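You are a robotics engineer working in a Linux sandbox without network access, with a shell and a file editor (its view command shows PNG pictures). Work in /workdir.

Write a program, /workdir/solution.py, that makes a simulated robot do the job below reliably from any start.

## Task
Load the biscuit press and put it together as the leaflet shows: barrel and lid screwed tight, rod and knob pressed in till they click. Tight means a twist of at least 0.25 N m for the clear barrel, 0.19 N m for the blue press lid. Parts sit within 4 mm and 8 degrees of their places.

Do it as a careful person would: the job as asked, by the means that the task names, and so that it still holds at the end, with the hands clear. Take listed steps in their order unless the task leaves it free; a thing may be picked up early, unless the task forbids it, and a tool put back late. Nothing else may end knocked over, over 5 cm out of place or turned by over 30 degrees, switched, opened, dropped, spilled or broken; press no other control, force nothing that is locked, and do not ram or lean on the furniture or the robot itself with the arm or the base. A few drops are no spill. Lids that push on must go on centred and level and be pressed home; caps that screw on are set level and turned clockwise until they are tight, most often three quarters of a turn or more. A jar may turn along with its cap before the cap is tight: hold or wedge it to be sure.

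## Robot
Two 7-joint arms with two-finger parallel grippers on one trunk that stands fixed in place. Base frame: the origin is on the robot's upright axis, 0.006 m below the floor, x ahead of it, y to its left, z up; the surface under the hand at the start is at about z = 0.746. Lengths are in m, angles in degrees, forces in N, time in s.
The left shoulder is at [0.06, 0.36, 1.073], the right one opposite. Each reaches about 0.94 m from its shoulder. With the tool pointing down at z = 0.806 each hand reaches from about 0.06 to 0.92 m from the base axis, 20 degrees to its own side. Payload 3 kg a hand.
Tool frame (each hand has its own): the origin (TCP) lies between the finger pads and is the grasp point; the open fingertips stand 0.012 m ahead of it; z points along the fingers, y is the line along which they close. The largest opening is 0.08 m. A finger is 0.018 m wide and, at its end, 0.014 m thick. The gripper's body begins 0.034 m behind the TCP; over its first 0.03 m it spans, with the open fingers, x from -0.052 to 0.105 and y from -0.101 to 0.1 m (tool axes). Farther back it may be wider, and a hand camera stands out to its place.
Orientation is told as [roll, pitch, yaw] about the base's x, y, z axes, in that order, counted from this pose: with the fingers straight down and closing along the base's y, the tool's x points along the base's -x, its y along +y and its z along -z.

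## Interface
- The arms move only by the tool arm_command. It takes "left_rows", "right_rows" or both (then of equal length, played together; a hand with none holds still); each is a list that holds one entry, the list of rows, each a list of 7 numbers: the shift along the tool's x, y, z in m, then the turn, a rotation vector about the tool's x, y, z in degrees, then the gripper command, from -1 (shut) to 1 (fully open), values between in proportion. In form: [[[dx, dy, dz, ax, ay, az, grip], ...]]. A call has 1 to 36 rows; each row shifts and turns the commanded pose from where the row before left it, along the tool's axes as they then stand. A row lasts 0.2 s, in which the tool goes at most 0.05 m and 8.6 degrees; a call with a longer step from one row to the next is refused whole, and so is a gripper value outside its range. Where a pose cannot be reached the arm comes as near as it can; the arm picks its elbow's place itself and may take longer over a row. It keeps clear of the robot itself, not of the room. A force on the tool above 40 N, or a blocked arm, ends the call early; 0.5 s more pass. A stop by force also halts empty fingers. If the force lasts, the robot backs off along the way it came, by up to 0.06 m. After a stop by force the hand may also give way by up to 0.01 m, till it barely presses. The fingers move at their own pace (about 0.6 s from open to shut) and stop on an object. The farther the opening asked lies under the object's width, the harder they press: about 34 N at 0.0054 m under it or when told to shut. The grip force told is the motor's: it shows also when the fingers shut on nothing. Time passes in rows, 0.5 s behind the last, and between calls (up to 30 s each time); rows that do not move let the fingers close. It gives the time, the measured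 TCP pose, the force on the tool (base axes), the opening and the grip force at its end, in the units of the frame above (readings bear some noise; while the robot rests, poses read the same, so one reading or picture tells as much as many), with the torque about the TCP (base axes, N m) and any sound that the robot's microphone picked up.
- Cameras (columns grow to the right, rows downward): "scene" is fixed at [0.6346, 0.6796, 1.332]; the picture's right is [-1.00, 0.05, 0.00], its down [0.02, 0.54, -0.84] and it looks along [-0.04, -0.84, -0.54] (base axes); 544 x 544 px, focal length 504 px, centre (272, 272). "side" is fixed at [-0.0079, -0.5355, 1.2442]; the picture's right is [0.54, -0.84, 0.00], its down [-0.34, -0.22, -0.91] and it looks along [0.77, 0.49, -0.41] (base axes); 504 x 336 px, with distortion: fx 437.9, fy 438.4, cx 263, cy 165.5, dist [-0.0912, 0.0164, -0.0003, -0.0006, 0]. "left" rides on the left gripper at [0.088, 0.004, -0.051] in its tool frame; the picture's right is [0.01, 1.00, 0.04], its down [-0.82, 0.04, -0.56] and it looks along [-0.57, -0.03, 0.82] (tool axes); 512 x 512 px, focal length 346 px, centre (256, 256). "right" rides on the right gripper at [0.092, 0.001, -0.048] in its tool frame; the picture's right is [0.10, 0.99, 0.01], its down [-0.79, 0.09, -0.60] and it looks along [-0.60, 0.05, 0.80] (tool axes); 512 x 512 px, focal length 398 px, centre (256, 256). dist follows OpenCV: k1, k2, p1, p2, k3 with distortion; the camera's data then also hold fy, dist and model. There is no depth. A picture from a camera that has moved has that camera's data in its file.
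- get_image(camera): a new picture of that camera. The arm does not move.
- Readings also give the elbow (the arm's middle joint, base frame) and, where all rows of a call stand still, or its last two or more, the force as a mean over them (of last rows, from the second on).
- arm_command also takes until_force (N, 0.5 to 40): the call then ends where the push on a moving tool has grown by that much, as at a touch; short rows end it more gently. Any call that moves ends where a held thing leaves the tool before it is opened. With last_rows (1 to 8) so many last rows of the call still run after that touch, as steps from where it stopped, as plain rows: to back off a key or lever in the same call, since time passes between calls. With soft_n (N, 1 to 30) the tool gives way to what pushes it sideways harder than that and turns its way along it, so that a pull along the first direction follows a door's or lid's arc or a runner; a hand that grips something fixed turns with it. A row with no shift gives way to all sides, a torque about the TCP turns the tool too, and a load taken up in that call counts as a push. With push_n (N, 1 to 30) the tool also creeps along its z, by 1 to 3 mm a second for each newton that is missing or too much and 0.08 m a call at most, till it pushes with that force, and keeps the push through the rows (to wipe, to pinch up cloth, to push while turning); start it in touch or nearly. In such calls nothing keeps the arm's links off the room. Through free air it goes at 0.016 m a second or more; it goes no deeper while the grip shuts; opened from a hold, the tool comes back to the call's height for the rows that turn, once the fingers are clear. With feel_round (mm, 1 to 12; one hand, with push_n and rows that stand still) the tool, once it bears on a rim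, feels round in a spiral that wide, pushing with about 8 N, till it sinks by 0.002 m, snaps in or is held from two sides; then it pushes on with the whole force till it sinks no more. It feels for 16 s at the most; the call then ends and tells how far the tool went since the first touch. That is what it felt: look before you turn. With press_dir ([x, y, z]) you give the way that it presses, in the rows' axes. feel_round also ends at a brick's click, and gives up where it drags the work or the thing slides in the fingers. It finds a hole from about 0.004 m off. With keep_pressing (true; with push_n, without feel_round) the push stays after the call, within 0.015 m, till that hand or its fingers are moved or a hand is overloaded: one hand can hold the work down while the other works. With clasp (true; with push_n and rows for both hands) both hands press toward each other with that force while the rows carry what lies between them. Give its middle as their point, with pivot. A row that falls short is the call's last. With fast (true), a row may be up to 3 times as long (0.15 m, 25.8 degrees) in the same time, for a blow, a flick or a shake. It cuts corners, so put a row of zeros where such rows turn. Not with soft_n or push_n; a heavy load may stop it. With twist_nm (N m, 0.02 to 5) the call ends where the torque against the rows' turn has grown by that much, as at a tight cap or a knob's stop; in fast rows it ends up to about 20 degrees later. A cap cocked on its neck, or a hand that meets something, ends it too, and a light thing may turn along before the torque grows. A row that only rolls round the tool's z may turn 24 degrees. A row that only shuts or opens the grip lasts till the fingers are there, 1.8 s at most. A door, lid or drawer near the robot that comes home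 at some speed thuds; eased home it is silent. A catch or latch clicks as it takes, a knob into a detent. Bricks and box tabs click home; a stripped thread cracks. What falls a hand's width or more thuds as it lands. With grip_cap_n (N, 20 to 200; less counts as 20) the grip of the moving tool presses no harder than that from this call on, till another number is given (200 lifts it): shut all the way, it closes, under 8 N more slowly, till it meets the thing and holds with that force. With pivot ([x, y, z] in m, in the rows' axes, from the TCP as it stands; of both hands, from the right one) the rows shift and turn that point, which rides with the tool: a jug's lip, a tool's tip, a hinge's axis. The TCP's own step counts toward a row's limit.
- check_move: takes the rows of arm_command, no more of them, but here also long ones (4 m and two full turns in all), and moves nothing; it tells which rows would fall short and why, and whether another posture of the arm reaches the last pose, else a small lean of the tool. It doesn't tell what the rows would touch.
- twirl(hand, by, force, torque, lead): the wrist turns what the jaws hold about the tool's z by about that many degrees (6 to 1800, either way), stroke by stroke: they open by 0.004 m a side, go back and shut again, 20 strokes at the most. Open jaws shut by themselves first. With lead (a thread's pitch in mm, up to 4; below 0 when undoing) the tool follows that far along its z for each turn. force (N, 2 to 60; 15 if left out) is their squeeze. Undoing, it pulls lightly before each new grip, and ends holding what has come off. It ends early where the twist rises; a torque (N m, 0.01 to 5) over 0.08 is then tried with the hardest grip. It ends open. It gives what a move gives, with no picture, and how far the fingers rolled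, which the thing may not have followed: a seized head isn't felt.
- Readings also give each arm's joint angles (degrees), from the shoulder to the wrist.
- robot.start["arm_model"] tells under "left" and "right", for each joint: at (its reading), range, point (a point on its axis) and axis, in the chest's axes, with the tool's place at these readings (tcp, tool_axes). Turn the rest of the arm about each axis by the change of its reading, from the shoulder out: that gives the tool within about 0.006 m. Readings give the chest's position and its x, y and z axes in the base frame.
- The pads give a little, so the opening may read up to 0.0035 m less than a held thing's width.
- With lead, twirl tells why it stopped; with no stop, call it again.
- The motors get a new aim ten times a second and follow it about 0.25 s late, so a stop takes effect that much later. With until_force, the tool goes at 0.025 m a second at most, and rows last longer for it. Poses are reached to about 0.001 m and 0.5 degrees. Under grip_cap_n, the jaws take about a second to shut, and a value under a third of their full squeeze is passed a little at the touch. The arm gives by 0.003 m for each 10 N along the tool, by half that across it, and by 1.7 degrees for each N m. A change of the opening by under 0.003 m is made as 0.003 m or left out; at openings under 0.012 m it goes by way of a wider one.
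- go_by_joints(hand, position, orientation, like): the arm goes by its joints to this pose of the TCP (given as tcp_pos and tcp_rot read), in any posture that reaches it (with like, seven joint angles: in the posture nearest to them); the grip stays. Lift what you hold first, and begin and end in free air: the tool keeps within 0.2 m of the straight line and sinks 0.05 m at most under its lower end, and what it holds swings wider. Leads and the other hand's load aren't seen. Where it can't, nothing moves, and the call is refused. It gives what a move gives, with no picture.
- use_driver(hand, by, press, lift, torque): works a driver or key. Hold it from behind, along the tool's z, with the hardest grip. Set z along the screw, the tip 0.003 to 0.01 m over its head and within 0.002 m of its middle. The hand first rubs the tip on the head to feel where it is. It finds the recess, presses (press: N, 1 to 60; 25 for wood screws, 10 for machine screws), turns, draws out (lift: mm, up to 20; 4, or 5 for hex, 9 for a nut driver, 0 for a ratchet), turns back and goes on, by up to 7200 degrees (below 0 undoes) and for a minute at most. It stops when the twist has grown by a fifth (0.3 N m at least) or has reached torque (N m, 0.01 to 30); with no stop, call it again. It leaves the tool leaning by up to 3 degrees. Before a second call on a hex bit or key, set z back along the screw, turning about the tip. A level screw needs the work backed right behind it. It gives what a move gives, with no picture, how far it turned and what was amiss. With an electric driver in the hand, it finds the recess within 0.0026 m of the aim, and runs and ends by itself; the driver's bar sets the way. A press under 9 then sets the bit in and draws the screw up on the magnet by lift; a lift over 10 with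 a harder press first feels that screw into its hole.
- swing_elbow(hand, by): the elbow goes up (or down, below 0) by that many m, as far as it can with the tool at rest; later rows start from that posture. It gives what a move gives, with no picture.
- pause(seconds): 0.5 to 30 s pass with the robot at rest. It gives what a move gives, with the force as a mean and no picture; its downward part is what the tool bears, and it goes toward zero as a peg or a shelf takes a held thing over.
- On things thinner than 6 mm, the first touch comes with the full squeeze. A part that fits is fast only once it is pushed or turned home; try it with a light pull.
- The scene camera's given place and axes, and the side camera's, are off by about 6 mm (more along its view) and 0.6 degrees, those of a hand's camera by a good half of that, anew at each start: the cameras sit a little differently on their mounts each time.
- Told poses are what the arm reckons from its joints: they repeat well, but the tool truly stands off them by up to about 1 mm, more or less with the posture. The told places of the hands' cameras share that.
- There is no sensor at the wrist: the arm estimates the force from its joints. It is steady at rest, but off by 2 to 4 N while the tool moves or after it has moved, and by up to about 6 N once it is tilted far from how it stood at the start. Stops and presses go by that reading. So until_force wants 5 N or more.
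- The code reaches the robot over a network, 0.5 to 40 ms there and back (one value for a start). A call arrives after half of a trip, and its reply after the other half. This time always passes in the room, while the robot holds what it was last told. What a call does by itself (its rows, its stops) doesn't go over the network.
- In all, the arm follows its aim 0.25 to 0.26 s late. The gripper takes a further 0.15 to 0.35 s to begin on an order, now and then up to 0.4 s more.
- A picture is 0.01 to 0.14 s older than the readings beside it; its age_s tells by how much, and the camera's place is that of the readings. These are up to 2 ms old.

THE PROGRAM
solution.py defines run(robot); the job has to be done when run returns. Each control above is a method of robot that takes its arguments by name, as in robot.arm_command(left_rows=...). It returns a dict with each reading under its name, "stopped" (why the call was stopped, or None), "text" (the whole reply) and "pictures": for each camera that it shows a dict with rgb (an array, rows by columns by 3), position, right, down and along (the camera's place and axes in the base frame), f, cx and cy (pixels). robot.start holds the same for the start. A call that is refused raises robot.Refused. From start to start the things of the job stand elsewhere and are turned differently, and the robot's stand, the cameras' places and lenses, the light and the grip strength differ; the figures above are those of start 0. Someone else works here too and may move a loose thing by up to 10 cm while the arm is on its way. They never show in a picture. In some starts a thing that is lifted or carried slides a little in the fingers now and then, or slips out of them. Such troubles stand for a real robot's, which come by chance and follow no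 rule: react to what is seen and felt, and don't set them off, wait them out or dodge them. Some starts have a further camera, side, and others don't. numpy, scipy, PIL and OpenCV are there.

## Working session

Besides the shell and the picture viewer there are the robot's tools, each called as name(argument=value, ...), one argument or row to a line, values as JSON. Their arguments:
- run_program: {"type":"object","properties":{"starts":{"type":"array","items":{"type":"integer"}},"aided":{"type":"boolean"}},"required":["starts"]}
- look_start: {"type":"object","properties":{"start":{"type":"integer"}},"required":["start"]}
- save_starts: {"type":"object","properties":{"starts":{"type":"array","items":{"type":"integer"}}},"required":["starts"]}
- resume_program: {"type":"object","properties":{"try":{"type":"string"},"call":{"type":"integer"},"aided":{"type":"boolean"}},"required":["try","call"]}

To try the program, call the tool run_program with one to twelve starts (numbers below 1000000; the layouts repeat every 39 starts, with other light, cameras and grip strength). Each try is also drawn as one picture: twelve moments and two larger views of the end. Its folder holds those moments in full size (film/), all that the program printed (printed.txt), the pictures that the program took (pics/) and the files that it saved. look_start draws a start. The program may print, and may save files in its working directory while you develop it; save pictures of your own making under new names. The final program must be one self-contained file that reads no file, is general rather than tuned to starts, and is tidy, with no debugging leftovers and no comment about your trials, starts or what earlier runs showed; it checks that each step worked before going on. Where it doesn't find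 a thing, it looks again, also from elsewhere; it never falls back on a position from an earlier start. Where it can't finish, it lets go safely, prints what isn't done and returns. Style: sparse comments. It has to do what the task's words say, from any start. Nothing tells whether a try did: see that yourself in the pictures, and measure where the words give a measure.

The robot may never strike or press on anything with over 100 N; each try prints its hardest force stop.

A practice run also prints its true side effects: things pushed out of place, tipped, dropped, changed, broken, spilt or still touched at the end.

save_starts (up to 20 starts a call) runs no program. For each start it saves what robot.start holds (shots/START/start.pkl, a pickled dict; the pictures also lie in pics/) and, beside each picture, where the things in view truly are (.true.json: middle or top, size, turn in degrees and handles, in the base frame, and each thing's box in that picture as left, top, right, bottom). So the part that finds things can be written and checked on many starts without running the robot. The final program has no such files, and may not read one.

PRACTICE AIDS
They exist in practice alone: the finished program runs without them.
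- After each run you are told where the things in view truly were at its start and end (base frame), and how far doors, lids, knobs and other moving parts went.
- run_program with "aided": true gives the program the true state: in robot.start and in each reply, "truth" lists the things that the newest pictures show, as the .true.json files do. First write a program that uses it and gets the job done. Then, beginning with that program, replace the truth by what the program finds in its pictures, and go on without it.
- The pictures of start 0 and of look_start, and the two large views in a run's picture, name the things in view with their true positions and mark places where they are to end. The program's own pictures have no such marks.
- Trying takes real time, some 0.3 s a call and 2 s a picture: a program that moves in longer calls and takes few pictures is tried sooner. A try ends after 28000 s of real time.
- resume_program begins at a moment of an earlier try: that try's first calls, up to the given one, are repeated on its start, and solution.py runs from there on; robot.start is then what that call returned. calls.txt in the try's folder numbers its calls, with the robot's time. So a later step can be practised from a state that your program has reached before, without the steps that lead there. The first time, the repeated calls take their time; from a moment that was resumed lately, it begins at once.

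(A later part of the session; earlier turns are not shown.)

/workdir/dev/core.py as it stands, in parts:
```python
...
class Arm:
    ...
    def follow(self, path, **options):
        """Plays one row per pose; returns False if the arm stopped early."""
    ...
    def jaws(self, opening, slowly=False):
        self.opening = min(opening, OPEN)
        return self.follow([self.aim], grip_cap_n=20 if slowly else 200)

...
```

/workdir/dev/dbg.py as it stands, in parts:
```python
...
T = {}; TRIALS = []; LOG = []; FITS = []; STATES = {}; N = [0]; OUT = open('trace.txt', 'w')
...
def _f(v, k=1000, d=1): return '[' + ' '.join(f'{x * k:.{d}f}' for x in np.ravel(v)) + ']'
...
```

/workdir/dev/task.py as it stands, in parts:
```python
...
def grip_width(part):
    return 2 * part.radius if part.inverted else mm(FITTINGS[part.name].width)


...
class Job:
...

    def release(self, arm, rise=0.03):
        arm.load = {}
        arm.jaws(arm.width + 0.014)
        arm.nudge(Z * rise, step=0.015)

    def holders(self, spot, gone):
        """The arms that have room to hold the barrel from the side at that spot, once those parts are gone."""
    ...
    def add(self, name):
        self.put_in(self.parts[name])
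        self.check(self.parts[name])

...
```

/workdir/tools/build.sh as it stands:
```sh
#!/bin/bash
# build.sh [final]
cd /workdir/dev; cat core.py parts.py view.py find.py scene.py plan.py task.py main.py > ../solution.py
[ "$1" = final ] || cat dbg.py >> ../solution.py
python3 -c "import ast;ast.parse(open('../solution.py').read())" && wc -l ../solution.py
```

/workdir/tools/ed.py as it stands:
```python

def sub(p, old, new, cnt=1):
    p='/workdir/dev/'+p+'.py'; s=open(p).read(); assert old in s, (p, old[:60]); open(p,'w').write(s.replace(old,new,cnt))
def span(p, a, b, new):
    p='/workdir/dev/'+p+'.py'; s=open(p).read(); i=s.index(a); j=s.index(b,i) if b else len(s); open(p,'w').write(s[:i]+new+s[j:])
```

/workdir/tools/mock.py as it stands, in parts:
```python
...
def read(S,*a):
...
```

```bash
cd /workdir && grep TRIAL runs/099_start227/trace.txt
```

```text
TRIAL slow13 gap 37.0 first -0.3/3.1 then -0.3/2.7 eff 40.3
TRIAL fast13 gap 37.0 first +0.8/2.7 then +0.4/1.8 eff 39.8
TRIAL fast7m gap 37.0 first +0.4/1.7 then +0.4/2.0 eff 40.1
TRIAL fast40 gap 37.0 first +0.4/2.6 then +0.1/2.3 eff 40.2
TRIAL slow7m gap 37.0 first +0.8/1.8 then +0.8/1.9 eff 40.3
TRIAL fast25m gap 37.0 first +0.4/1.9 then +0.4/2.1 eff 40.2
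TRIAL slow13 gap 37.0 first +0.4/3.0 then +0.4/2.3 eff 40.5
TRIAL fast13 gap 37.0 first +0.4/3.4 then +0.4/2.1 eff 40.2
TRIAL fast7m gap 37.0 first +0.4/3.7 then +0.1/1.8 eff 39.5
TRIAL fast40 gap 37.0 first -3.7/16.3! then +0.1/1.1 eff 38.6
TRIAL slow7m gap 34.0 first +1.0/2.4 then +1.0/2.0 eff 37.7
TRIAL fast25m gap 34.0 first +0.7/3.2 then +0.7/2.5 eff 38.0
TRIAL slow13 gap 34.0 first +1.0/3.0 then +0.7/2.8 eff 38.4
TRIAL fast13 gap 34.0 first +1.0/3.6 then +0.7/2.5 eff 38.0
TRIAL fast7m gap 34.0 first +0.7/2.5 then +0.7/2.6 eff 38.2
TRIAL fast40 gap 34.0 first +1.0/3.6 then +0.7/2.6 eff 38.2
TRIAL slow7m gap 34.0 first +0.7/2.4 then +0.7/2.5 eff 38.0
TRIAL fast25m gap 34.0 first +0.7/2.4 then +0.7/2.7 eff 38.3
TRIAL slow13 gap 34.0 first +0.7/3.3 then +0.7/2.7 eff 38.3
TRIAL fast13 gap 34.0 first +1.0/3.4 then +0.7/2.2 eff 37.6
TRIAL fast7m gap 34.0 first +0.7/2.5 then +0.7/2.9 eff 38.6
TRIAL fast40 gap 34.0 first +0.7/2.8 then +0.7/2.4 eff 37.9
TRIAL slow7m gap 34.0 first +0.3/2.8! then +0.3/3.0 eff 38.3
TRIAL fast25m gap 34.0 first +1.0/2.1 then +1.0/1.9 eff 37.5
TRIAL slow13 gap 34.0 first +0.7/4.8 then -0.1/3.2 eff 38.2
TRIAL fast13 gap 34.0 first +1.0/2.5 then +1.0/2.6 eff 38.5
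TRIAL fast7m gap 34.0 first +0.7/2.0 then +0.7/2.3 eff 37.8
TRIAL fast40 gap 34.0 first +1.0/3.0 then +0.7/2.6 eff 38.2
TRIAL slow7m gap 34.0 first +0.7/2.3 then +0.7/2.5 eff 38.0
TRIAL fast25m gap 34.0 first +0.7/2.6 then +0.7/2.2 eff 37.6
TRIAL slow13 gap 34.0 first +1.3/3.3 then +1.0/2.5 eff 38.3
TRIAL fast13 gap 34.0 first +1.3/3.4 then +0.7/2.2 eff 37.6
TRIAL fast7m gap 34.0 first +0.7/2.6 then +0.7/2.2 eff 37.6
TRIAL fast40 gap 34.0 first +1.0/3.4 then +0.7/2.3 eff 37.8
TRIAL slow7m gap 34.0 first +0.7/2.6 then +0.7/3.0 eff 38.7
TRIAL fast25m gap 34.0 first +0.7/2.1 then +0.7/2.3 eff 37.8
TRIAL slow13 gap 34.0 first +0.7/3.3 then +0.3/3.0 eff 38.3
TRIAL fast13 gap 34.0 first +0.7/4.1 then -0.1/2.8 eff 37.6
TRIAL fast7m gap 34.0 first +1.0/2.6 then +1.0/2.4 eff 38.2
TRIAL fast40 gap 34.0 first +1.3/3.6 then +1.0/2.4 eff 38.2
TRIAL slow7m gap 34.0 first +0.7/2.8 then +0.7/2.5 eff 38.0
TRIAL fast25m gap 34.0 first +0.7/2.3 then +0.7/2.8 eff 38.4
TRIAL slow13 gap 34.0 first +0.7/3.7 then +0.3/3.0 eff 38.3
TRIAL fast13 gap 34.0 first +0.3/2.8! then -0.1/0.7 eff 34.8
TRIAL fast7m gap 31.0 first +1.2/2.9 then +1.2/2.9 eff 36.1
TRIAL fast40 gap 31.0 first +1.2/3.1 then +1.2/2.7 eff 35.8
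TRIAL slow7m gap 31.0 first +1.2/2.9 then +1.2/2.8 eff 35.9
TRIAL fast25m gap 31.0 first -4.1/14.6! then +0.5/1.6 eff 33.6
TRIAL slow13 gap 31.0 first -1.3/22.6 then +0.5/1.3 eff 33.2
TRIAL fast13 gap 28.0 first +0.7/6.5 then +0.7/1.3 eff 30.4
TRIAL fast7m gap 25.0 first -1.9/20.1! then +0.5/2.0 eff 28.2
TRIAL fast40 gap 25.0 first +0.5/2.8 then +0.5/2.2 eff 28.4
TRIAL slow7m gap 25.0 first +0.5/1.9 then +0.5/2.1 eff 28.3
TRIAL fast25m gap 25.0 first +0.5/1.8 then +0.5/1.7 eff 27.8
TRIAL slow13 gap 25.0 first +0.5/4.0 then -0.2/2.3 eff 27.9
TRIAL fast13 gap 25.0 first +1.2/3.2 then +0.5/2.3 eff 28.6
TRIAL fast7m gap 25.0 first +0.5/2.4 then +0.5/2.3 eff 28.6
TRIAL fast40 gap 25.0 first +0.2/3.8 then -0.2/3.0 eff 28.8
TRIAL slow7m gap 25.0 first +0.5/2.1 then +0.5/2.4 eff 28.7
TRIAL fast25m gap 25.0 first +0.5/2.5 then +0.5/2.0 eff 28.2
TRIAL slow13 gap 25.0 first -3.7/16.4! then +0.9/1.8 eff 28.3
TRIAL fast13 gap 25.0 first +0.9/2.9 then +0.5/1.9 eff 28.0
TRIAL fast7m gap 25.0 first -3.7/16.2! then +0.5/1.7 eff 27.8
TRIAL fast40 gap 25.0 first +0.9/3.3 then +0.5/2.0 eff 28.2
TRIAL slow7m gap 25.0 first +0.2/1.7 then +0.2/2.4 eff 28.4
TRIAL fast25m gap 25.0 first -1.2/5.2! then +0.2/2.0 eff 27.9
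TRIAL slow13 gap 25.0 first -0.2/7.9 then +0.5/2.1 eff 28.3
TRIAL fast13 gap 25.0 first +0.5/3.8 then +0.2/2.0 eff 27.9
TRIAL fast7m gap 25.0 first +10.0/0.0! then +0.5/2.3 eff 28.6
TRIAL fast40 gap 25.0 first +0.9/3.6 then +0.5/2.1 eff 28.3
TRIAL slow7m gap 25.0 first +0.2/1.9 then +0.2/2.2 eff 28.1
TRIAL fast25m gap 25.0 first -3.7/16.4! then +0.5/1.4 eff 27.4
TRIAL slow13 gap 22.0 first +1.4/6.1 then +1.1/5.8 eff 30.8
TRIAL fast13 gap 22.0 first +1.4/6.5 then +1.1/5.9 eff 31.0
TRIAL fast7m gap 22.0 first +1.4/5.2 then +1.4/4.8 eff 29.8
TRIAL fast40 gap 22.0 first +1.4/5.9 then +1.4/5.7 eff 31.0
TRIAL slow7m gap 22.0 first +1.1/6.0 then +1.1/6.0 eff 31.1
TRIAL fast25m gap 22.0 first +0.7/26.6 then +1.8/4.2 eff 29.4
TRIAL slow13 gap 22.0 first +1.4/6.8 then +1.1/5.5 eff 30.4
TRIAL fast13 gap 22.0 first +0.7/9.7 then +1.4/3.5 eff 28.1
TRIAL fast7m gap 22.0 first +0.7/3.0! then +1.1/3.7 eff 28.0
TRIAL fast40 gap 22.0 first +1.1/4.1 then +1.1/4.0 eff 28.4
TRIAL slow7m gap 22.0 first +0.7/4.1 then +0.7/4.5 eff 28.7
TRIAL fast25m gap 22.0 first +0.7/4.4 then +0.7/4.5 eff 28.7
TRIAL slow13 gap 22.0 first +1.4/4.7 then +1.1/3.7 eff 28.0
TRIAL fast13 gap 22.0 first +0.7/5.5 then +1.1/2.9 eff 27.0
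TRIAL fast7m gap 22.0 first -2.1/21.1! then +0.7/2.3 eff 25.8
TRIAL fast40 gap 22.0 first +1.1/3.4 then +0.7/2.3 eff 25.8
TRIAL slow7m gap 22.0 first +0.4/2.5 then +0.4/2.6 eff 25.9
TRIAL fast25m gap 22.0 first -0.0/3.3! then -0.0/2.8 eff 25.7
TRIAL slow13 gap 22.0 first +1.1/3.4 then +0.4/2.4 eff 25.6
TRIAL fast13 gap 22.0 first +0.4/9.5 then +0.7/2.4 eff 25.9
TRIAL fast7m gap 22.0 first +0.7/2.4 then +0.7/2.3 eff 25.8
TRIAL fast40 gap 22.0 first +1.1/3.6 then +0.4/2.5 eff 25.7
TRIAL slow7m gap 22.0 first -0.0/2.6! then -0.0/2.7 eff 25.6
TRIAL fast25m gap 22.0 first +0.7/2.3 then +0.7/1.8 eff 25.1
TRIAL slow13 gap 22.0 first +0.4/9.9 then +0.7/2.0 eff 25.4
TRIAL fast13 gap 22.0 first +0.7/2.9 then +0.7/2.4 eff 25.9
TRIAL fast7m gap 22.0 first +0.4/2.8 then +0.4/2.2 eff 25.3
TRIAL fast40 gap 22.0 first +0.4/9.3 then +0.7/2.0 eff 25.4
TRIAL slow7m gap 22.0 first +0.4/2.3 then +0.4/2.5 eff 25.7
TRIAL fast25m gap 22.0 first +7.0/2.9! then +0.7/2.0 eff 25.4
TRIAL slow13 gap 22.0 first +1.1/3.2 then +0.7/2.0 eff 25.4
TRIAL fast13 gap 22.0 first +0.7/3.4 then +0.4/2.2 eff 25.3
TRIAL fast7m gap 22.0 first +0.4/2.4 then +0.4/2.3 eff 25.5
TRIAL fast40 gap 22.0 first +0.7/4.9 then -0.0/2.3 eff 25.1
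TRIAL slow7m gap 22.0 first +0.7/1.8 then +0.7/2.1 eff 25.5
TRIAL fast25m gap 22.0 first +0.7/1.9 then +0.7/2.2 eff 25.6
TRIAL slow13 gap 22.0 first +0.7/3.2 then +0.4/2.5 eff 25.7
TRIAL fast13 gap 22.0 first +0.4/9.9 then +0.7/1.6 eff 24.8
TRIAL fast7m gap 22.0 first +0.7/1.9 then +0.7/1.9 eff 25.2
TRIAL fast40 gap 22.0 first +0.7/2.9 then +0.4/2.5 eff 25.7
TRIAL slow7m gap 22.0 first -3.1/17.7! then +0.7/1.8 eff 25.1
TRIAL fast25m gap 22.0 first +0.7/1.8 then +0.7/2.3 eff 25.8
TRIAL slow13 gap 22.0 first +0.7/3.0 then +0.4/2.2 eff 25.3
TRIAL fast13 gap 22.0 first +0.7/3.7 then +0.4/2.7 eff 26.0
TRIAL fast7m gap 22.0 first -3.1/17.3! then +0.7/2.2 eff 25.6
TRIAL fast40 gap 22.0 first +0.7/2.7 then +0.7/2.0 eff 25.4
TRIAL slow7m gap 22.0 first +0.4/2.1 then +0.4/2.1 eff 25.2
TRIAL fast25m gap 22.0 first -3.1/17.9! then +0.7/1.9 eff 25.2
```

```bash
cd /workdir && python3 - <<'E'
exec(open('tools/ed.py').read())
sub('task','''    def release(self, arm, rise=0.03):
        arm.load = {}
''','''    def release(self, arm, rise=0.03):
        dough, arm.load = self.parts["dough"] in arm.load, {}
        for _ in range(2 * dough):  # it slides down between the pads, which keep it centred
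            arm.jaws(arm.opening + 0.0033)
            arm.follow([arm.aim] * 6)
''')
E
cat > exp.py <<'E'
def go(s):
    g=s.grip
    def grip(arm, part, width=None, gently=False):
        w=grip_width(part)
        arm.jaws(w-0.0135); arm.follow([arm.aim]*5); arm.jaws(w+0.01)
        return g(arm,part,38.5-5.5)
    s.grip=grip
    s.add('dough')
    print('OFF',_f(np.subtract(T['dough']['centre'],T['barrel']['centre'])),T['dough'].get('tilt'))
go(s)
E
bash tools/build.sh
```

```text
2314 ../solution.py
```

resume_program(
  try="096_start227",
  call=477,
  aided=true,
)

```text
start 227: the program ran to its end; ended at 805 s after 64 calls; force stops 0; side effects: none; picture: runs/100_start227/film.png
truly, at the start (base frame, m): press foot middle [0.712, -0.052, 0.746], turned -100.0 degrees; star disc middle [0.666, 0.187, 0.768], turned 51.0 degrees; chilled dough log middle [0.753, 0.186, 0.776], turned -54.0 degrees; white piston middle [0.752, -0.218, 0.748], turned 149.0 degrees; red dosing collar middle [0.676, -0.29, 0.743], turned -124.0 degrees; black cross handle middle [0.458, -0.292, 0.741], turned -135.0 degrees; clear barrel middle [0.864, 0.12, 0.759], turned -123.0 degrees; piston rod middle [0.623, 0.116, 0.787], turned -135.0 degrees; blue press lid middle [0.587, -0.121, 0.747], turned -158.0 degrees; blue end knob middle [0.794, -0.014, 0.743], turned -72.0 degrees; parts holder middle [0.646, 0.153, 0.75], turned -122.0 degrees; biscuit chimney middle [0.632, 0.379, 0.753], turned -58.0 degrees; biscuit fence middle [0.795, 0.344, 0.757], turned -67.0 degrees; biscuit fence middle [0.833, 0.255, 0.757], turned -67.0 degrees; press leaflet middle [0.963, -0.128, 0.873], turned -102.0 degrees; biscuit rack middle [0.841,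 0.311, 0.741], turned -67.0 degrees
truly, at the end (base frame, m): press foot middle [0.48, -0.001, 0.746], turned -111.0 degrees; star disc middle [0.48, 0.0, 0.747], turned 101.0 degrees; chilled dough log middle [0.479, 0.0, 0.792], turned -131.0 degrees; white piston middle [0.752, -0.218, 0.748], turned 149.0 degrees; red dosing collar middle [0.676, -0.29, 0.743], turned -124.0 degrees; black cross handle middle [0.458, -0.292, 0.741], turned -135.0 degrees; clear barrel middle [0.48, -0.001, 0.803], turned 149.0 degrees; piston rod middle [0.623, 0.116, 0.787], turned -135.0 degrees; blue press lid middle [0.587, -0.12, 0.747], turned 141.0 degrees; blue end knob middle [0.794, -0.014, 0.743], turned -72.0 degrees
OFF [-1.0 1.0 -11.0] 0
The press is loaded and put together.
```

```bash
cd /workdir && r=$(ls -d runs/*_start227 | tail -1) && grep -E "grip/|pick/grip|release|sink|SIGHT|fit (sight|refined)" $r/trace.txt | sed 's/\[[^]]*\] \[[^]]*\] F \[[^]]*\] Tz [^ ]* [^ ]*//' | cut -c1-150
```

```text
  . 488 grip/jaws l 1 725  w 31.8 10.1  
  . 489 pick/grip l 5 726  w 29.7 9.8  
  . 490 grip/jaws l 1 728  w 51.8 0.1  
  . 491 grip/jaws l 1 728  w 43.7 0.1  
  . 492 grip/jaws l 1 730  w 32.2 6.7  
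  . 493 grip/grip l 8 732  w 31.5 5.0  
  . 494 grip/grip l 2 733  w 31.5 5.0  
  . 495 grip/squeeze l 2 734  w 31.5 4.9  
  . 496 grip/squeeze l 2 734  w 31.5 5.0  
  . 497 grip/squeeze l 2 735  w 31.5 4.7  
  . 498 grip/grip l 2 736  w 31.8 5.2  
  fit refined barrel [504, 507, 510] moved [-0.1 -0.2 0.1] rot 0.0 err [0.2 -0.9 0.3] tilt 0  score 0.65 0.67
  fit sight dough [504, 507, 510] moved [-0.4 0.5 0.2] rot -0.9 err [-1.9 3.7 -0.9] tilt 0  score 0.41 0.36
  SIGHT dough shift [0.3 0.5 0.6] turn [0.0 -1.0 0.0] relerr [0.5 0.2 -0.1] blind [0.2 -0.4 -0.7] tilt 0
 > sink 517 left  
  . 518 sink/trim l 1 766  w 31.5 5.2  
  . 520 release/jaws l 1 773  w 34.7 0.0  
  . 521 insert/release l 6 775  w 34.7 0.0  
  . 522 release/jaws l 1 776  w 37.4 0.0  
  . 523 insert/release l 6 778  w 37.4 0.1  
  . 524 release/jaws l 1 779  w 51.4 0.2  
  . 525 release/nudge l 1 779  w 51.4 0.1  
  fit refined dough [532, 535, 538] moved [1.2 0.6 0.8] rot 0.0 err [2.2 1.5 1.7] tilt 0  score 0.49 0.47
```

```bash
cd /workdir && sed -i 's/w-0.0135/w-0.017/; s/38.5-5.5/38.5-7/' exp.py && cat resume.txt
```

```text
096_start227 477 exec
```

resume_program(
  try="096_start227",
  call=477,
  aided=true,
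)

```text
start 227: the program ran to its end; ended at 803 s after 64 calls; force stops 0; side effects: none; picture: runs/101_start227/film.png
truly, at the start (base frame, m): press foot middle [0.712, -0.052, 0.746], turned -100.0 degrees; star disc middle [0.666, 0.187, 0.768], turned 51.0 degrees; chilled dough log middle [0.753, 0.186, 0.776], turned -54.0 degrees; white piston middle [0.752, -0.218, 0.748], turned 149.0 degrees; red dosing collar middle [0.676, -0.29, 0.743], turned -124.0 degrees; black cross handle middle [0.458, -0.292, 0.741], turned -135.0 degrees; clear barrel middle [0.864, 0.12, 0.759], turned -123.0 degrees; piston rod middle [0.623, 0.116, 0.787], turned -135.0 degrees; blue press lid middle [0.587, -0.121, 0.747], turned -158.0 degrees; blue end knob middle [0.794, -0.014, 0.743], turned -72.0 degrees; parts holder middle [0.646, 0.153, 0.75], turned -122.0 degrees; biscuit chimney middle [0.632, 0.379, 0.753], turned -58.0 degrees; biscuit fence middle [0.795, 0.344, 0.757], turned -67.0 degrees; biscuit fence middle [0.833, 0.255, 0.757], turned -67.0 degrees; press leaflet middle [0.963, -0.128, 0.873], turned -102.0 degrees; biscuit rack middle [0.841, 0.311, 0.741], turned -67.0 degrees
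truly, at the end (base frame, m): press foot middle [0.48, 0.0, 0.746], turned -111.0 degrees; star disc middle [0.48, 0.0, 0.747], turned 101.0 degrees; chilled dough log middle [0.478, 0.001, 0.792], turned -133.0 degrees; white piston middle [0.752, -0.218, 0.748], turned 149.0 degrees; red dosing collar middle [0.676, -0.29, 0.743], turned -124.0 degrees; black cross handle middle [0.458, -0.292, 0.741], turned -135.0 degrees; clear barrel middle [0.48, 0.0, 0.803], turned 149.0 degrees; piston rod middle [0.623, 0.116, 0.787], turned -135.0 degrees; blue press lid middle [0.587, -0.12, 0.747], turned 141.0 degrees; blue end knob middle [0.794, -0.014, 0.743], turned -72.0 degrees
OFF [-2.0 1.0 -11.0] 0
The press is loaded and put together.
```

resume_program(
  try="096_start227",
  call=477,
  aided=true,
)

```text
start 227: the program ran to its end; ended at 805 s after 63 calls; force stops 0; side effects: none; picture: runs/102_start227/film.png
truly, at the start (base frame, m): press foot middle [0.712, -0.052, 0.746], turned -100.0 degrees; star disc middle [0.666, 0.187, 0.768], turned 51.0 degrees; chilled dough log middle [0.753, 0.186, 0.776], turned -54.0 degrees; white piston middle [0.752, -0.218, 0.748], turned 149.0 degrees; red dosing collar middle [0.676, -0.29, 0.743], turned -124.0 degrees; black cross handle middle [0.458, -0.292, 0.741], turned -135.0 degrees; clear barrel middle [0.864, 0.12, 0.759], turned -123.0 degrees; piston rod middle [0.623, 0.116, 0.787], turned -135.0 degrees; blue press lid middle [0.587, -0.121, 0.747], turned -158.0 degrees; blue end knob middle [0.794, -0.014, 0.743], turned -72.0 degrees; parts holder middle [0.646, 0.153, 0.75], turned -122.0 degrees; biscuit chimney middle [0.632, 0.379, 0.753], turned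 -58.0 degrees; biscuit fence middle [0.795, 0.344, 0.757], turned -67.0 degrees; biscuit fence middle [0.833, 0.255, 0.757], turned -67.0 degrees; press leaflet middle [0.963, -0.128, 0.873], turned -102.0 degrees; biscuit rack middle [0.841, 0.311, 0.741], turned -67.0 degrees
truly, at the end (base frame, m): press foot middle [0.48, -0.001, 0.746], turned -111.0 degrees; star disc middle [0.48, 0.0, 0.747], turned 101.0 degrees; chilled dough log middle [0.48, 0.0, 0.792], turned -131.0 degrees; white piston middle [0.752, -0.218, 0.748], turned 149.0 degrees; red dosing collar middle [0.676, -0.29, 0.743], turned -124.0 degrees; black cross handle middle [0.458, -0.292, 0.741], turned -135.0 degrees; clear barrel middle [0.48, -0.001, 0.803], turned 149.0 degrees; piston rod middle [0.623, 0.116, 0.787], turned -135.0 degrees; blue press lid middle [0.587, -0.12, 0.747], turned 141.0 degrees; blue end knob middle [0.794, -0.014, 0.743], turned -72.0 degrees
OFF [0.0 1.0 -11.0] 0
The press is loaded and put together.
```

```bash
cd /workdir && rm -f resume.txt && bash tools/build.sh && cp -r dev dev_bak17
```

```text
2314 ../solution.py
```

run_program(
  starts=[231,232,233,234,235,236,237,238,239,240,241],
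  aided=true,
)

```text
start 231: the program ran to its end; ended at 1558 s after 1077 calls; force stops 0; side effects: none; picture: runs/103_start231/film.png
truly, at the start (base frame, m): press foot middle [0.71, 0.015, 0.75], turned 62.0 degrees; star disc middle [0.579, 0.214, 0.769], turned -91.0 degrees; chilled dough log middle [0.494, 0.241, 0.776], turned -38.0 degrees; white piston middle [0.665, -0.061, 0.751], turned -157.0 degrees; red dosing collar middle [0.446, 0.04, 0.746], turned -61.0 degrees; black cross handle middle [0.545, 0.005, 0.745], turned -145.0 degrees; clear barrel middle [0.757, 0.179, 0.761], turned 148.0 degrees; piston rod middle [0.556, 0.145, 0.786], turned 162.0 degrees; blue press lid middle [0.726, -0.151, 0.75], turned 17.0 degrees; blue end knob middle [0.479, 0.015, 0.747], turned 130.0 degrees; red lollipop middle [0.77, 0.326, 0.776], turned -91.0 degrees; biscuit fence middle [0.712, 0.347, 0.762], turned -91.0 degrees; parts holder middle [0.567, 0.182, 0.752], turned -107.0 degrees; biscuit tree middle [0.771, 0.396, 0.777], turned -91.0 degrees; biscuit fence middle [0.714, 0.444, 0.762], turned -91.0 degrees; biscuit rack middle [0.742, 0.395, 0.746], turned -91.0 degrees
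truly, at the end (base frame, m): press foot middle [0.457, -0.064, 0.75], turned 41.0 degrees; star disc middle [0.457, -0.064, 0.75], turned -129.0 degrees; chilled dough log middle [0.458, -0.065, 0.79], turned -118.0 degrees; white piston middle [0.456, -0.064, 0.842], turned -90.0 degrees; red dosing collar middle [0.457, -0.064, 0.872], turned -61.0 degrees; black cross handle middle [0.456, -0.064, 0.912], turned 180.0 degrees; clear barrel middle [0.457, -0.064, 0.8], turned -157.0 degrees; piston rod middle [0.456, -0.064, 0.885], turned 81.0 degrees; blue press lid middle [0.457, -0.064, 0.851], turned 40.0 degrees; blue end knob middle [0.456, -0.064, 0.929], turned 177.0 degrees; biscuit chimney middle [0.554, 0.465, 0.756], turned -106.0 degrees; biscuit fence middle [0.714, 0.444, 0.762], turned -91.0 degrees; biscuit fence middle [0.712, 0.347, 0.762], turned -91.0 degrees; parts holder middle [0.567, 0.182, 0.752], turned -107.0 degrees
Trouble while trying to stand the foot: the foot is not where it was seen
The press is loaded and put together.

start 232: the program ran to its end; ended at 1874 s after 1254 calls; force stops 0; side effects: none; picture: runs/103_start232/film.png
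truly, at the start (base frame, m): press foot middle [0.607, -0.391, 0.751], turned -20.0 degrees; star disc middle [0.595, -0.051, 0.771], turned -88.0 degrees; chilled dough log middle [0.669, -0.253, 0.779], turned -105.0 degrees; white piston middle [0.534, -0.483, 0.752], turned 149.0 degrees; red dosing collar middle [0.629, -0.29, 0.747], turned 55.0 degrees; black cross handle middle [0.774, -0.282, 0.746], turned -8.0 degrees; clear barrel middle [0.783, -0.013, 0.762], turned 111.0 degrees; piston rod middle [0.597, -0.123, 0.789], turned 163.0 degrees; blue press lid middle [0.816, -0.188, 0.751], turned -59.0 degrees; blue end knob middle [0.59, -0.257, 0.748], turned -135.0 degrees; red lollipop middle [0.742, 0.098, 0.778], turned -144.0 degrees; parts holder middle [0.594, -0.083, 0.754], turned -86.0 degrees; biscuit fence middle [0.723, 0.157, 0.763], turned -144.0 degrees; biscuit tree middle [0.799, 0.14, 0.779], turned -144.0 degrees; biscuit rack middle [0.78, 0.163, 0.747], turned -144.0 degrees; biscuit fence middle [0.802, 0.215, 0.763], turned -144.0 degrees
truly, at the end (base frame, m): press foot middle [0.469, -0.031, 0.751], turned -36.0 degrees; star disc middle [0.469, -0.031, 0.752], turned -75.0 degrees; chilled dough log middle [0.47, -0.03, 0.794], turned -29.0 degrees; white piston middle [0.47, -0.031, 0.848], turned -136.0 degrees; red dosing collar middle [0.469, -0.031, 0.879], turned 146.0 degrees; black cross handle middle [0.47, -0.031, 0.92], turned -1.0 degrees; clear barrel middle [0.469, -0.031, 0.804], turned 109.0 degrees; piston rod middle [0.47, -0.031, 0.892], turned -121.0 degrees; blue press lid middle [0.469, -0.031, 0.857], turned -11.0 degrees; blue end knob middle [0.47, -0.031, 0.938], turned -104.0 degrees
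Trouble while trying to stand the foot: the foot is not where it was put
The press is loaded and put together.

start 233: the program ran to its end; ended at 1586 s after 1115 calls; force stops 0; side effects: none; picture: runs/103_start233/film.png
truly, at the start (base frame, m): press foot middle [0.681, 0.237, 0.751], turned 81.0 degrees; star disc middle [0.634, 0.413, 0.769], turned 65.0 degrees; chilled dough log middle [0.729, 0.428, 0.776], turned 61.0 degrees; white piston middle [0.679, 0.124, 0.752], turned 148.0 degrees; red dosing collar middle [0.625, -0.08, 0.748], turned 141.0 degrees; black cross handle middle [0.807, 0.035, 0.747], turned -8.0 degrees; clear barrel middle [0.798, 0.259, 0.761], turned -113.0 degrees; piston rod middle [0.629, 0.346, 0.786], turned 173.0 degrees; blue press lid middle [0.675, 0.022, 0.751], turned 80.0 degrees; blue end knob middle [0.739, -0.063, 0.748], turned -19.0 degrees; parts holder middle [0.63, 0.383, 0.754], turned -91.0 degrees; biscuit chimney middle [0.63, 0.536, 0.757], turned -103.0 degrees
truly, at the end (base frame, m): press foot middle [0.479, -0.001, 0.751], turned 7.0 degrees; star disc middle [0.479, -0.001, 0.752], turned -130.0 degrees; chilled dough log middle [0.479, 0.0, 0.79], turned -23.0 degrees; white piston middle [0.479, -0.001, 0.84], turned 72.0 degrees; red dosing collar middle [0.479, -0.001, 0.869], turned 128.0 degrees; black cross handle middle [0.478, -0.001, 0.907], turned 0.0 degrees; clear barrel middle [0.479, -0.001, 0.799], turned -179.0 degrees; piston rod middle [0.479, -0.001, 0.881], turned 93.0 degrees; blue press lid middle [0.479, -0.001, 0.849], turned 170.0 degrees; blue end knob middle [0.479, -0.001, 0.924], turned 56.0 degrees; parts holder middle [0.63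, 0.383, 0.754], turned -91.0 degrees; biscuit chimney middle [0.63, 0.536, 0.757], turned -103.0 degrees
Trouble while trying to screw in the barrel: the fingers missed the lid
The press is loaded and put together.

start 234: the program ran to its end; ended at 1596 s after 1003 calls; force stops 0; side effects: none; picture: runs/103_start234/film.png
truly, at the start (base frame, m): press foot middle [0.837, -0.073, 0.759], turned 126.0 degrees; star disc middle [0.672, 0.126, 0.78], turned -92.0 degrees; chilled dough log middle [0.625, 0.199, 0.788], turned 14.0 degrees; white piston middle [0.602, -0.105, 0.761], turned -39.0 degrees; red dosing collar middle [0.576, -0.241, 0.756], turned 161.0 degrees; black cross handle middle [0.694, -0.328, 0.755], turned 127.0 degrees; clear barrel middle [0.809, 0.103, 0.771], turned -104.0 degrees; piston rod middle [0.67, 0.048, 0.798], turned 32.0 degrees; blue press lid middle [0.715, -0.112, 0.76], turned -169.0 degrees; blue end knob middle [0.785, 0.021, 0.756], turned -138.0 degrees; biscuit chimney middle [0.725, 0.382, 0.765], turned -118.0 degrees; parts holder middle [0.669, 0.089, 0.762], turned -89.0 degrees; biscuit fence middle [0.84, 0.236, 0.77], turned -88.0 degrees; biscuit fence middle [0.837, 0.332, 0.77], turned -88.0 degrees; red lollipop middle [0.899, 0.218, 0.785], turned -88.0 degrees; biscuit rack middle [0.868, 0.285, 0.755], turned -88.0 degrees
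truly, at the end (base frame, m): press foot middle [0.476, 0.0, 0.759], turned 3.0 degrees; star disc middle [0.476, 0.0, 0.76], turned -65.0 degrees; chilled dough log middle [0.474, 0.0, 0.803], turned -20.0 degrees; white piston middle [0.476, 0.0, 0.858], turned 36.0 degrees; red dosing collar middle [0.476, 0.0, 0.89], turned -123.0 degrees; black cross handle middle [0.476, 0.001, 0.932], turned -180.0 degrees; clear barrel middle [0.476, 0.0, 0.813], turned -177.0 degrees; piston rod middle [0.476, 0.0, 0.903], turned -42.0 degrees; blue press lid middle [0.476, 0.0, 0.867], turned 77.0 degrees; blue end knob middle [0.476, 0.0, 0.95], turned -154.0 degrees; biscuit chimney middle [0.725, 0.382, 0.765], turned -118.0 degrees
The press is loaded and put together.

start 235: the program ran to its end; ended at 1592 s after 1057 calls; force stops 0; side effects: none; picture: runs/103_start235/film.png
truly, at the start (base frame, m): press foot middle [0.855, -0.236, 0.76], turned -73.0 degrees; star disc middle [0.687, 0.157, 0.781], turned 72.0 degrees; chilled dough log middle [0.844, 0.167, 0.789], turned -127.0 degrees; white piston middle [0.82, 0.043, 0.761], turned 68.0 degrees; red dosing collar middle [0.718, -0.143, 0.756], turned -142.0 degrees; black cross handle middle [0.836, -0.069, 0.755], turned -65.0 degrees; clear barrel middle [0.583, -0.084, 0.772], turned 178.0 degrees; piston rod middle [0.641, 0.096, 0.799], turned 121.0 degrees; blue press lid middle [0.631, -0.238, 0.76], turned 27.0 degrees; blue end knob middle [0.739, -0.39, 0.757], turned -56.0 degrees; parts holder middle [0.668, 0.129, 0.763], turned -130.0 degrees; red lollipop middle [0.811, 0.261, 0.784], turned -132.0 degrees; biscuit fence middle [0.782, 0.312, 0.77],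 turned -132.0 degrees; biscuit chimney middle [0.695, 0.373, 0.766], turned -96.0 degrees; biscuit tree middle [0.856, 0.31, 0.785], turned -132.0 degrees; biscuit rack middle [0.834, 0.327, 0.755], turned -132.0 degrees
truly, at the end (base frame, m): press foot middle [0.463, 0.048, 0.76], turned -110.0 degrees; star disc middle [0.463, 0.047, 0.761], turned -55.0 degrees; chilled dough log middle [0.464, 0.046, 0.805], turned -176.0 degrees; white piston middle [0.464, 0.048, 0.862], turned -13.0 degrees; red dosing collar middle [0.464, 0.047, 0.894], turned -66.0 degrees; black cross handle middle [0.464, 0.048, 0.938], turned 1.0 degrees; clear barrel middle [0.463, 0.048, 0.815], turned 91.0 degrees; piston rod middle [0.464, 0.048, 0.908], turned 46.0 degrees; blue press lid middle [0.463, 0.048, 0.871], turned -81.0 degrees; blue end knob middle [0.464, 0.048, 0.957], turned 19.0 degrees; biscuit chimney middle [0.695, 0.373, 0.766], turned -96.0 degrees
The press is loaded and put together.

start 236: the program ran to its end; ended at 1795 s after 1189 calls; force stops 0; side effects: none; picture: runs/103_start236/film.png
truly, at the start (base frame, m): press foot middle [0.746, -0.151, 0.75], turned -111.0 degrees; star disc middle [0.6, 0.161, 0.77], turned -140.0 degrees; chilled dough log middle [0.607, -0.114, 0.777], turned -112.0 degrees; white piston middle [0.509, -0.228, 0.752], turned -111.0 degrees; red dosing collar middle [0.832, -0.24, 0.747], turned -167.0 degrees; black cross handle middle [0.868, -0.137, 0.746], turned 78.0 degrees; clear barrel middle [0.657, 0.021, 0.761], turned -112.0 degrees; piston rod middle [0.57, 0.098, 0.786], turned -56.0 degrees; blue press lid middle [0.528, -0.008, 0.751], turned -149.0 degrees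; blue end knob middle [0.56, -0.067, 0.748], turned 18.0 degrees; parts holder middle [0.588, 0.132, 0.753], turned -117.0 degrees; red lollipop middle [0.804, 0.243, 0.777], turned -123.0 degrees; biscuit fence middle [0.766, 0.291, 0.763], turned -123.0 degrees; biscuit chimney middle [0.666, 0.409, 0.756], turned -99.0 degrees; biscuit tree middle [0.842, 0.302, 0.778], turned -123.0 degrees; biscuit rack middle [0.817, 0.316, 0.747], turned -123.0 degrees
truly, at the end (base frame, m): press foot middle [0.426, 0.002, 0.75], turned -125.0 degrees; star disc middle [0.426, 0.002, 0.751], turned -157.0 degrees; chilled dough log middle [0.426, 0.001, 0.791], turned -42.0 degrees; white piston middle [0.426, 0.002, 0.843], turned -44.0 degrees; red dosing collar middle [0.426, 0.002, 0.872], turned -88.0 degrees; black cross handle middle [0.426, 0.001, 0.912], turned 6.0 degrees; clear barrel middle [0.426, 0.002, 0.801], turned 3.0 degrees; piston rod middle [0.426, 0.002, 0.885], turned -137.0 degrees; blue press lid middle [0.426, 0.002, 0.851], turned -8.0 degrees; blue end knob middle [0.426, 0.002, 0.929], turned -12.0 degrees; biscuit chimney middle [0.666, 0.409, 0.756], turned -99.0 degrees
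The press is loaded and put together.

start 237: the program ran to its end; ended at 1867 s after 1343 calls; force stops 0; side effects: none; picture: runs/103_start237/film.png
truly, at the start (base frame, m): press foot middle [0.622, -0.217, 0.745], turned 121.0 degrees; star disc middle [0.575, 0.117, 0.765], turned -75.0 degrees; chilled dough log middle [0.73, 0.012, 0.773], turned 56.0 degrees; white piston middle [0.614, -0.074, 0.746], turned 52.0 degrees; red dosing collar middle [0.835, -0.232, 0.741], turned 62.0 degrees; black cross handle middle [0.835, 0.128, 0.74], turned 117.0 degrees; clear barrel middle [0.72, 0.244, 0.756], turned 30.0 degrees; piston rod middle [0.565, 0.05, 0.783], turned -146.0 degrees; blue press lid middle [0.816, 0.008, 0.745], turned 155.0 degrees; blue end knob middle [0.807, -0.333, 0.742], turned -18.0 degrees; parts holder middle [0.571, 0.09, 0.748], turned -99.0 degrees
truly, at the end (base frame, m): press foot middle [0.426, -0.039, 0.745], turned 129.0 degrees; star disc middle [0.426, -0.039, 0.746], turned 172.0 degrees; chilled dough log middle [0.427, -0.038, 0.788], turned -22.0 degrees; white piston middle [0.426, -0.038, 0.843], turned 141.0 degrees; red dosing collar middle [0.426, -0.038, 0.875], turned 152.0 degrees; black cross handle middle [0.426, -0.039, 0.917], turned -180.0 degrees; clear barrel middle [0.426, -0.039, 0.798], turned 11.0 degrees; piston rod middle [0.426, -0.038, 0.888], turned 138.0 degrees; blue press lid middle [0.426, -0.039, 0.852], turned 172.0 degrees; blue end knob middle [0.426, -0.038, 0.935], turned 56.0 degrees
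Trouble while trying to screw in the barrel: the barrel does not go in
The press is loaded and put together.

start 238: the program ran to its end; ended at 1914 s after 1292 calls; force stops 0; side effects: none; picture: runs/103_start238/film.png
truly, at the start (base frame, m): press foot middle [0.624, -0.004, 0.744], turned -52.0 degrees; star disc middle [0.648, 0.161, 0.765], turned 80.0 degrees; chilled dough log middle [0.723, -0.02, 0.772], turned -152.0 degrees; white piston middle [0.805, -0.073, 0.746], turned -26.0 degrees; red dosing collar middle [0.652, -0.173, 0.74], turned 143.0 degrees; black cross handle middle [0.791, -0.197, 0.739], turned 103.0 degrees; clear barrel middle [0.769, 0.066, 0.756], turned -115.0 degrees; piston rod middle [0.645, 0.091, 0.783], turned -122.0 degrees; blue press lid middle [0.497, -0.12, 0.745], turned -4.0 degrees; blue end knob middle [0.819, 0.012, 0.741], turned -142.0 degrees; parts holder middle [0.647, 0.132, 0.747], turned -93.0 degrees; biscuit chimney middle [0.739, 0.466, 0.749], turned -116.0 degrees; biscuit fence middle [0.882, 0.295, 0.755], turned -76.0 degrees; biscuit fence middle [0.858, 0.389, 0.755], turned -76.0 degrees; red lollipop middle [0.943, 0.291, 0.77], turned -76.0 degrees; biscuit rack middle [0.898, 0.349, 0.74], turned -76.0 degrees
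truly, at the end (base frame, m): press foot middle [0.457, 0.0, 0.744], turned -53.0 degrees; star disc middle [0.457, 0.0, 0.745], turned 57.0 degrees; chilled dough log middle [0.458, 0.0, 0.788], turned -74.0 degrees; white piston middle [0.457, 0.0, 0.844], turned 44.0 degrees; red dosing collar middle [0.457, 0.001, 0.876], turned -142.0 degrees; black cross handle middle [0.457, 0.001, 0.918], turned 180.0 degrees; clear barrel middle [0.457, 0.0, 0.798], turned -17.0 degrees; piston rod middle [0.457, 0.0, 0.889], turned 155.0 degrees; blue press lid middle [0.457, 0.0, 0.853], turned 108.0 degrees; blue end knob middle [0.457, 0.0, 0.936], turned -173.0 degrees
Trouble while trying to stand the foot: the foot slipped out of the fingers
Trouble while trying to screw in the barrel: the barrel slipped out of the fingers
The press is loaded and put together.

start 239: the program ran to its end; ended at 1592 s after 1056 calls; force stops 0; side effects: none; picture: runs/103_start239/film.png
truly, at the start (base frame, m): press foot middle [0.695, 0.199, 0.752], turned -175.0 degrees; star disc middle [0.725, 0.111, 0.771], turned -99.0 degrees; chilled dough log middle [0.561, 0.213, 0.778], turned 69.0 degrees; white piston middle [0.642, 0.016, 0.754], turned -113.0 degrees; red dosing collar middle [0.628, -0.073, 0.749], turned 178.0 degrees; black cross handle middle [0.787, -0.052, 0.748], turned -58.0 degrees; clear barrel middle [0.689, -0.111, 0.763], turned 104.0 degrees; piston rod middle [0.741, 0.046, 0.787], turned 173.0 degrees; blue press lid middle [0.669, -0.379, 0.753], turned 85.0 degrees; blue end knob middle [0.637, -0.029, 0.75], turned -76.0 degrees; biscuit chimney middle [0.673, 0.367, 0.758], turned -97.0 degrees; biscuit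 fence middle [0.744, 0.3, 0.764], turned -90.0 degrees; red lollipop middle [0.801, 0.281, 0.779], turned -90.0 degrees; biscuit fence middle [0.744, 0.396, 0.764], turned -90.0 degrees; biscuit tree middle [0.801, 0.35, 0.78], turned -90.0 degrees; biscuit rack middle [0.772, 0.348, 0.749], turned -90.0 degrees
truly, at the end (base frame, m): press foot middle [0.482, 0.0, 0.752], turned 128.0 degrees; star disc middle [0.483, 0.0, 0.753], turned 161.0 degrees; chilled dough log middle [0.482, 0.001, 0.792], turned 1.0 degrees; white piston middle [0.482, 0.0, 0.843], turned -83.0 degrees; red dosing collar middle [0.482, 0.001, 0.872], turned 163.0 degrees; black cross handle middle [0.482, 0.0, 0.91], turned -12.0 degrees; clear barrel middle [0.482, 0.0, 0.802], turned 47.0 degrees; piston rod middle [0.482, 0.0, 0.884], turned 95.0 degrees; blue press lid middle [0.482, 0.0, 0.851], turned 25.0 degrees; blue end knob middle [0.482, 0.0, 0.927], turned -136.0 degrees; biscuit chimney middle [0.673, 0.367, 0.758], turned -97.0 degrees
The press is loaded and put together.

start 240: the program ran to its end; ended at 2730 s after 1960 calls; force stops 0; side effects: none; picture: runs/103_start240/film.png
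truly, at the start (base frame, m): press foot middle [0.796, 0.026, 0.762], turned -107.0 degrees; star disc middle [0.626, 0.359, 0.782], turned -102.0 degrees; chilled dough log middle [0.507, 0.277, 0.79], turned 96.0 degrees; white piston middle [0.612, 0.011, 0.764], turned 90.0 degrees; red dosing collar middle [0.756, -0.072, 0.759], turned 83.0 degrees; black cross handle middle [0.468, 0.186, 0.758], turned -83.0 degrees; clear barrel middle [0.745, 0.204, 0.774], turned -113.0 degrees; piston rod middle [0.617, 0.29, 0.8], turned 47.0 degrees; blue press lid middle [0.617, 0.128, 0.763], turned 96.0 degrees; blue end knob middle [0.634, 0.216, 0.759], turned -150.0 degrees; parts holder middle [0.622, 0.33, 0.765], turned -98.0 degrees; biscuit chimney middle [0.448, 0.543, 0.77], turned -103.0 degrees; biscuit fence middle [0.632, 0.487, 0.774], turned -80.0 degrees; red lollipop middle [0.693, 0.479, 0.789], turned -80.0 degrees; biscuit fence middle [0.615, 0.584, 0.774], turned -80.0 degrees; biscuit rack middle [0.652, 0.541, 0.759], turned -80.0 degrees
truly, at the end (base frame, m): press foot middle [0.48, 0.001, 0.762], turned 129.0 degrees; star disc middle [0.48, 0.001, 0.763], turned -2.0 degrees; chilled dough log middle [0.48, 0.002, 0.805], turned 21.0 degrees; white piston middle [0.48, 0.002, 0.858], turned 43.0 degrees; red dosing collar middle [0.48, 0.001, 0.889], turned 159.0 degrees; black cross handle middle [0.48, 0.002, 0.93], turned -180.0 degrees; clear barrel middle [0.48, 0.001, 0.814], turned 4.0 degrees; piston rod middle [0.48, 0.002, 0.902], turned -28.0 degrees; blue press lid middle [0.48, 0.001, 0.867], turned -93.0 degrees; blue end knob middle [0.48, 0.002, 0.948], turned -136.0 degrees; biscuit chimney middle [0.448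, 0.543, 0.77], turned -103.0 degrees; biscuit fence middle [0.632, 0.487, 0.774], turned -80.0 degrees; red lollipop middle [0.693, 0.479, 0.789], turned -80.0 degrees; parts holder middle [0.622, 0.33, 0.765], turned -98.0 degrees; biscuit fence middle [0.615, 0.584, 0.774], turned -80.0 degrees; biscuit tree middle [0.681, 0.548, 0.79], turned -80.0 degrees
Trouble while trying to screw in the barrel: the barrel slipped out of the fingers
Trouble while trying to screw in the barrel: the lid is not where it was seen
Trouble while trying to screw in the barrel: the barrel slipped out of the fingers
Trouble while trying to screw in the barrel: the barrel slipped out of the fingers
Trouble while trying to screw in the barrel: the barrel slipped out of the fingers
The press is loaded and put together.

start 241: the program ran to its end; ended at 1616 s after 1028 calls; force stops 0; side effects: none; picture: runs/103_start241/film.png
truly, at the start (base frame, m): press foot middle [0.523, -0.253, 0.744], turned 25.0 degrees; star disc middle [0.655, 0.01, 0.764], turned -131.0 degrees; chilled dough log middle [0.74, 0.125, 0.772], turned -38.0 degrees; white piston middle [0.791, -0.181, 0.745], turned -24.0 degrees; red dosing collar middle [0.626, -0.344, 0.74], turned -168.0 degrees; black cross handle middle [0.603, -0.157, 0.739], turned -135.0 degrees; clear barrel middle [0.789, -0.041, 0.756], turned 118.0 degrees; piston rod middle [0.615, -0.058, 0.782], turned 46.0 degrees; blue press lid middle [0.688, -0.24, 0.744], turned -121.0 degrees; blue end knob middle [0.604, -0.404, 0.741], turned 34.0 degrees; parts holder middle [0.637, -0.023, 0.747], turned -122.0 degrees; biscuit chimney middle [0.674, 0.306, 0.749], turned -121.0 degrees; biscuit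 fence middle [0.795, 0.184, 0.755], turned -69.0 degrees; biscuit fence middle [0.761, 0.275, 0.755], turned -69.0 degrees; red lollipop middle [0.857, 0.187, 0.769], turned -69.0 degrees; biscuit rack middle [0.805, 0.24, 0.739], turned -69.0 degrees
truly, at the end (base frame, m): press foot middle [0.457, 0.015, 0.744], turned 6.0 degrees; star disc middle [0.457, 0.015, 0.745], turned 102.0 degrees; chilled dough log middle [0.456, 0.013, 0.788], turned -116.0 degrees; white piston middle [0.457, 0.015, 0.843], turned 46.0 degrees; red dosing collar middle [0.457, 0.015, 0.876], turned -138.0 degrees; black cross handle middle [0.457, 0.015, 0.918], turned -180.0 degrees; clear barrel middle [0.457, 0.015, 0.798], turned 88.0 degrees; piston rod middle [0.457, 0.015, 0.889], turned 82.0 degrees; blue press lid middle [0.457, 0.015, 0.853], turned -47.0 degrees; blue end knob middle [0.457, 0.015, 0.937], turned 108.0 degrees; biscuit chimney middle [0.674, 0.306, 0.749], turned -121.0 degrees
The press is loaded and put together.
```

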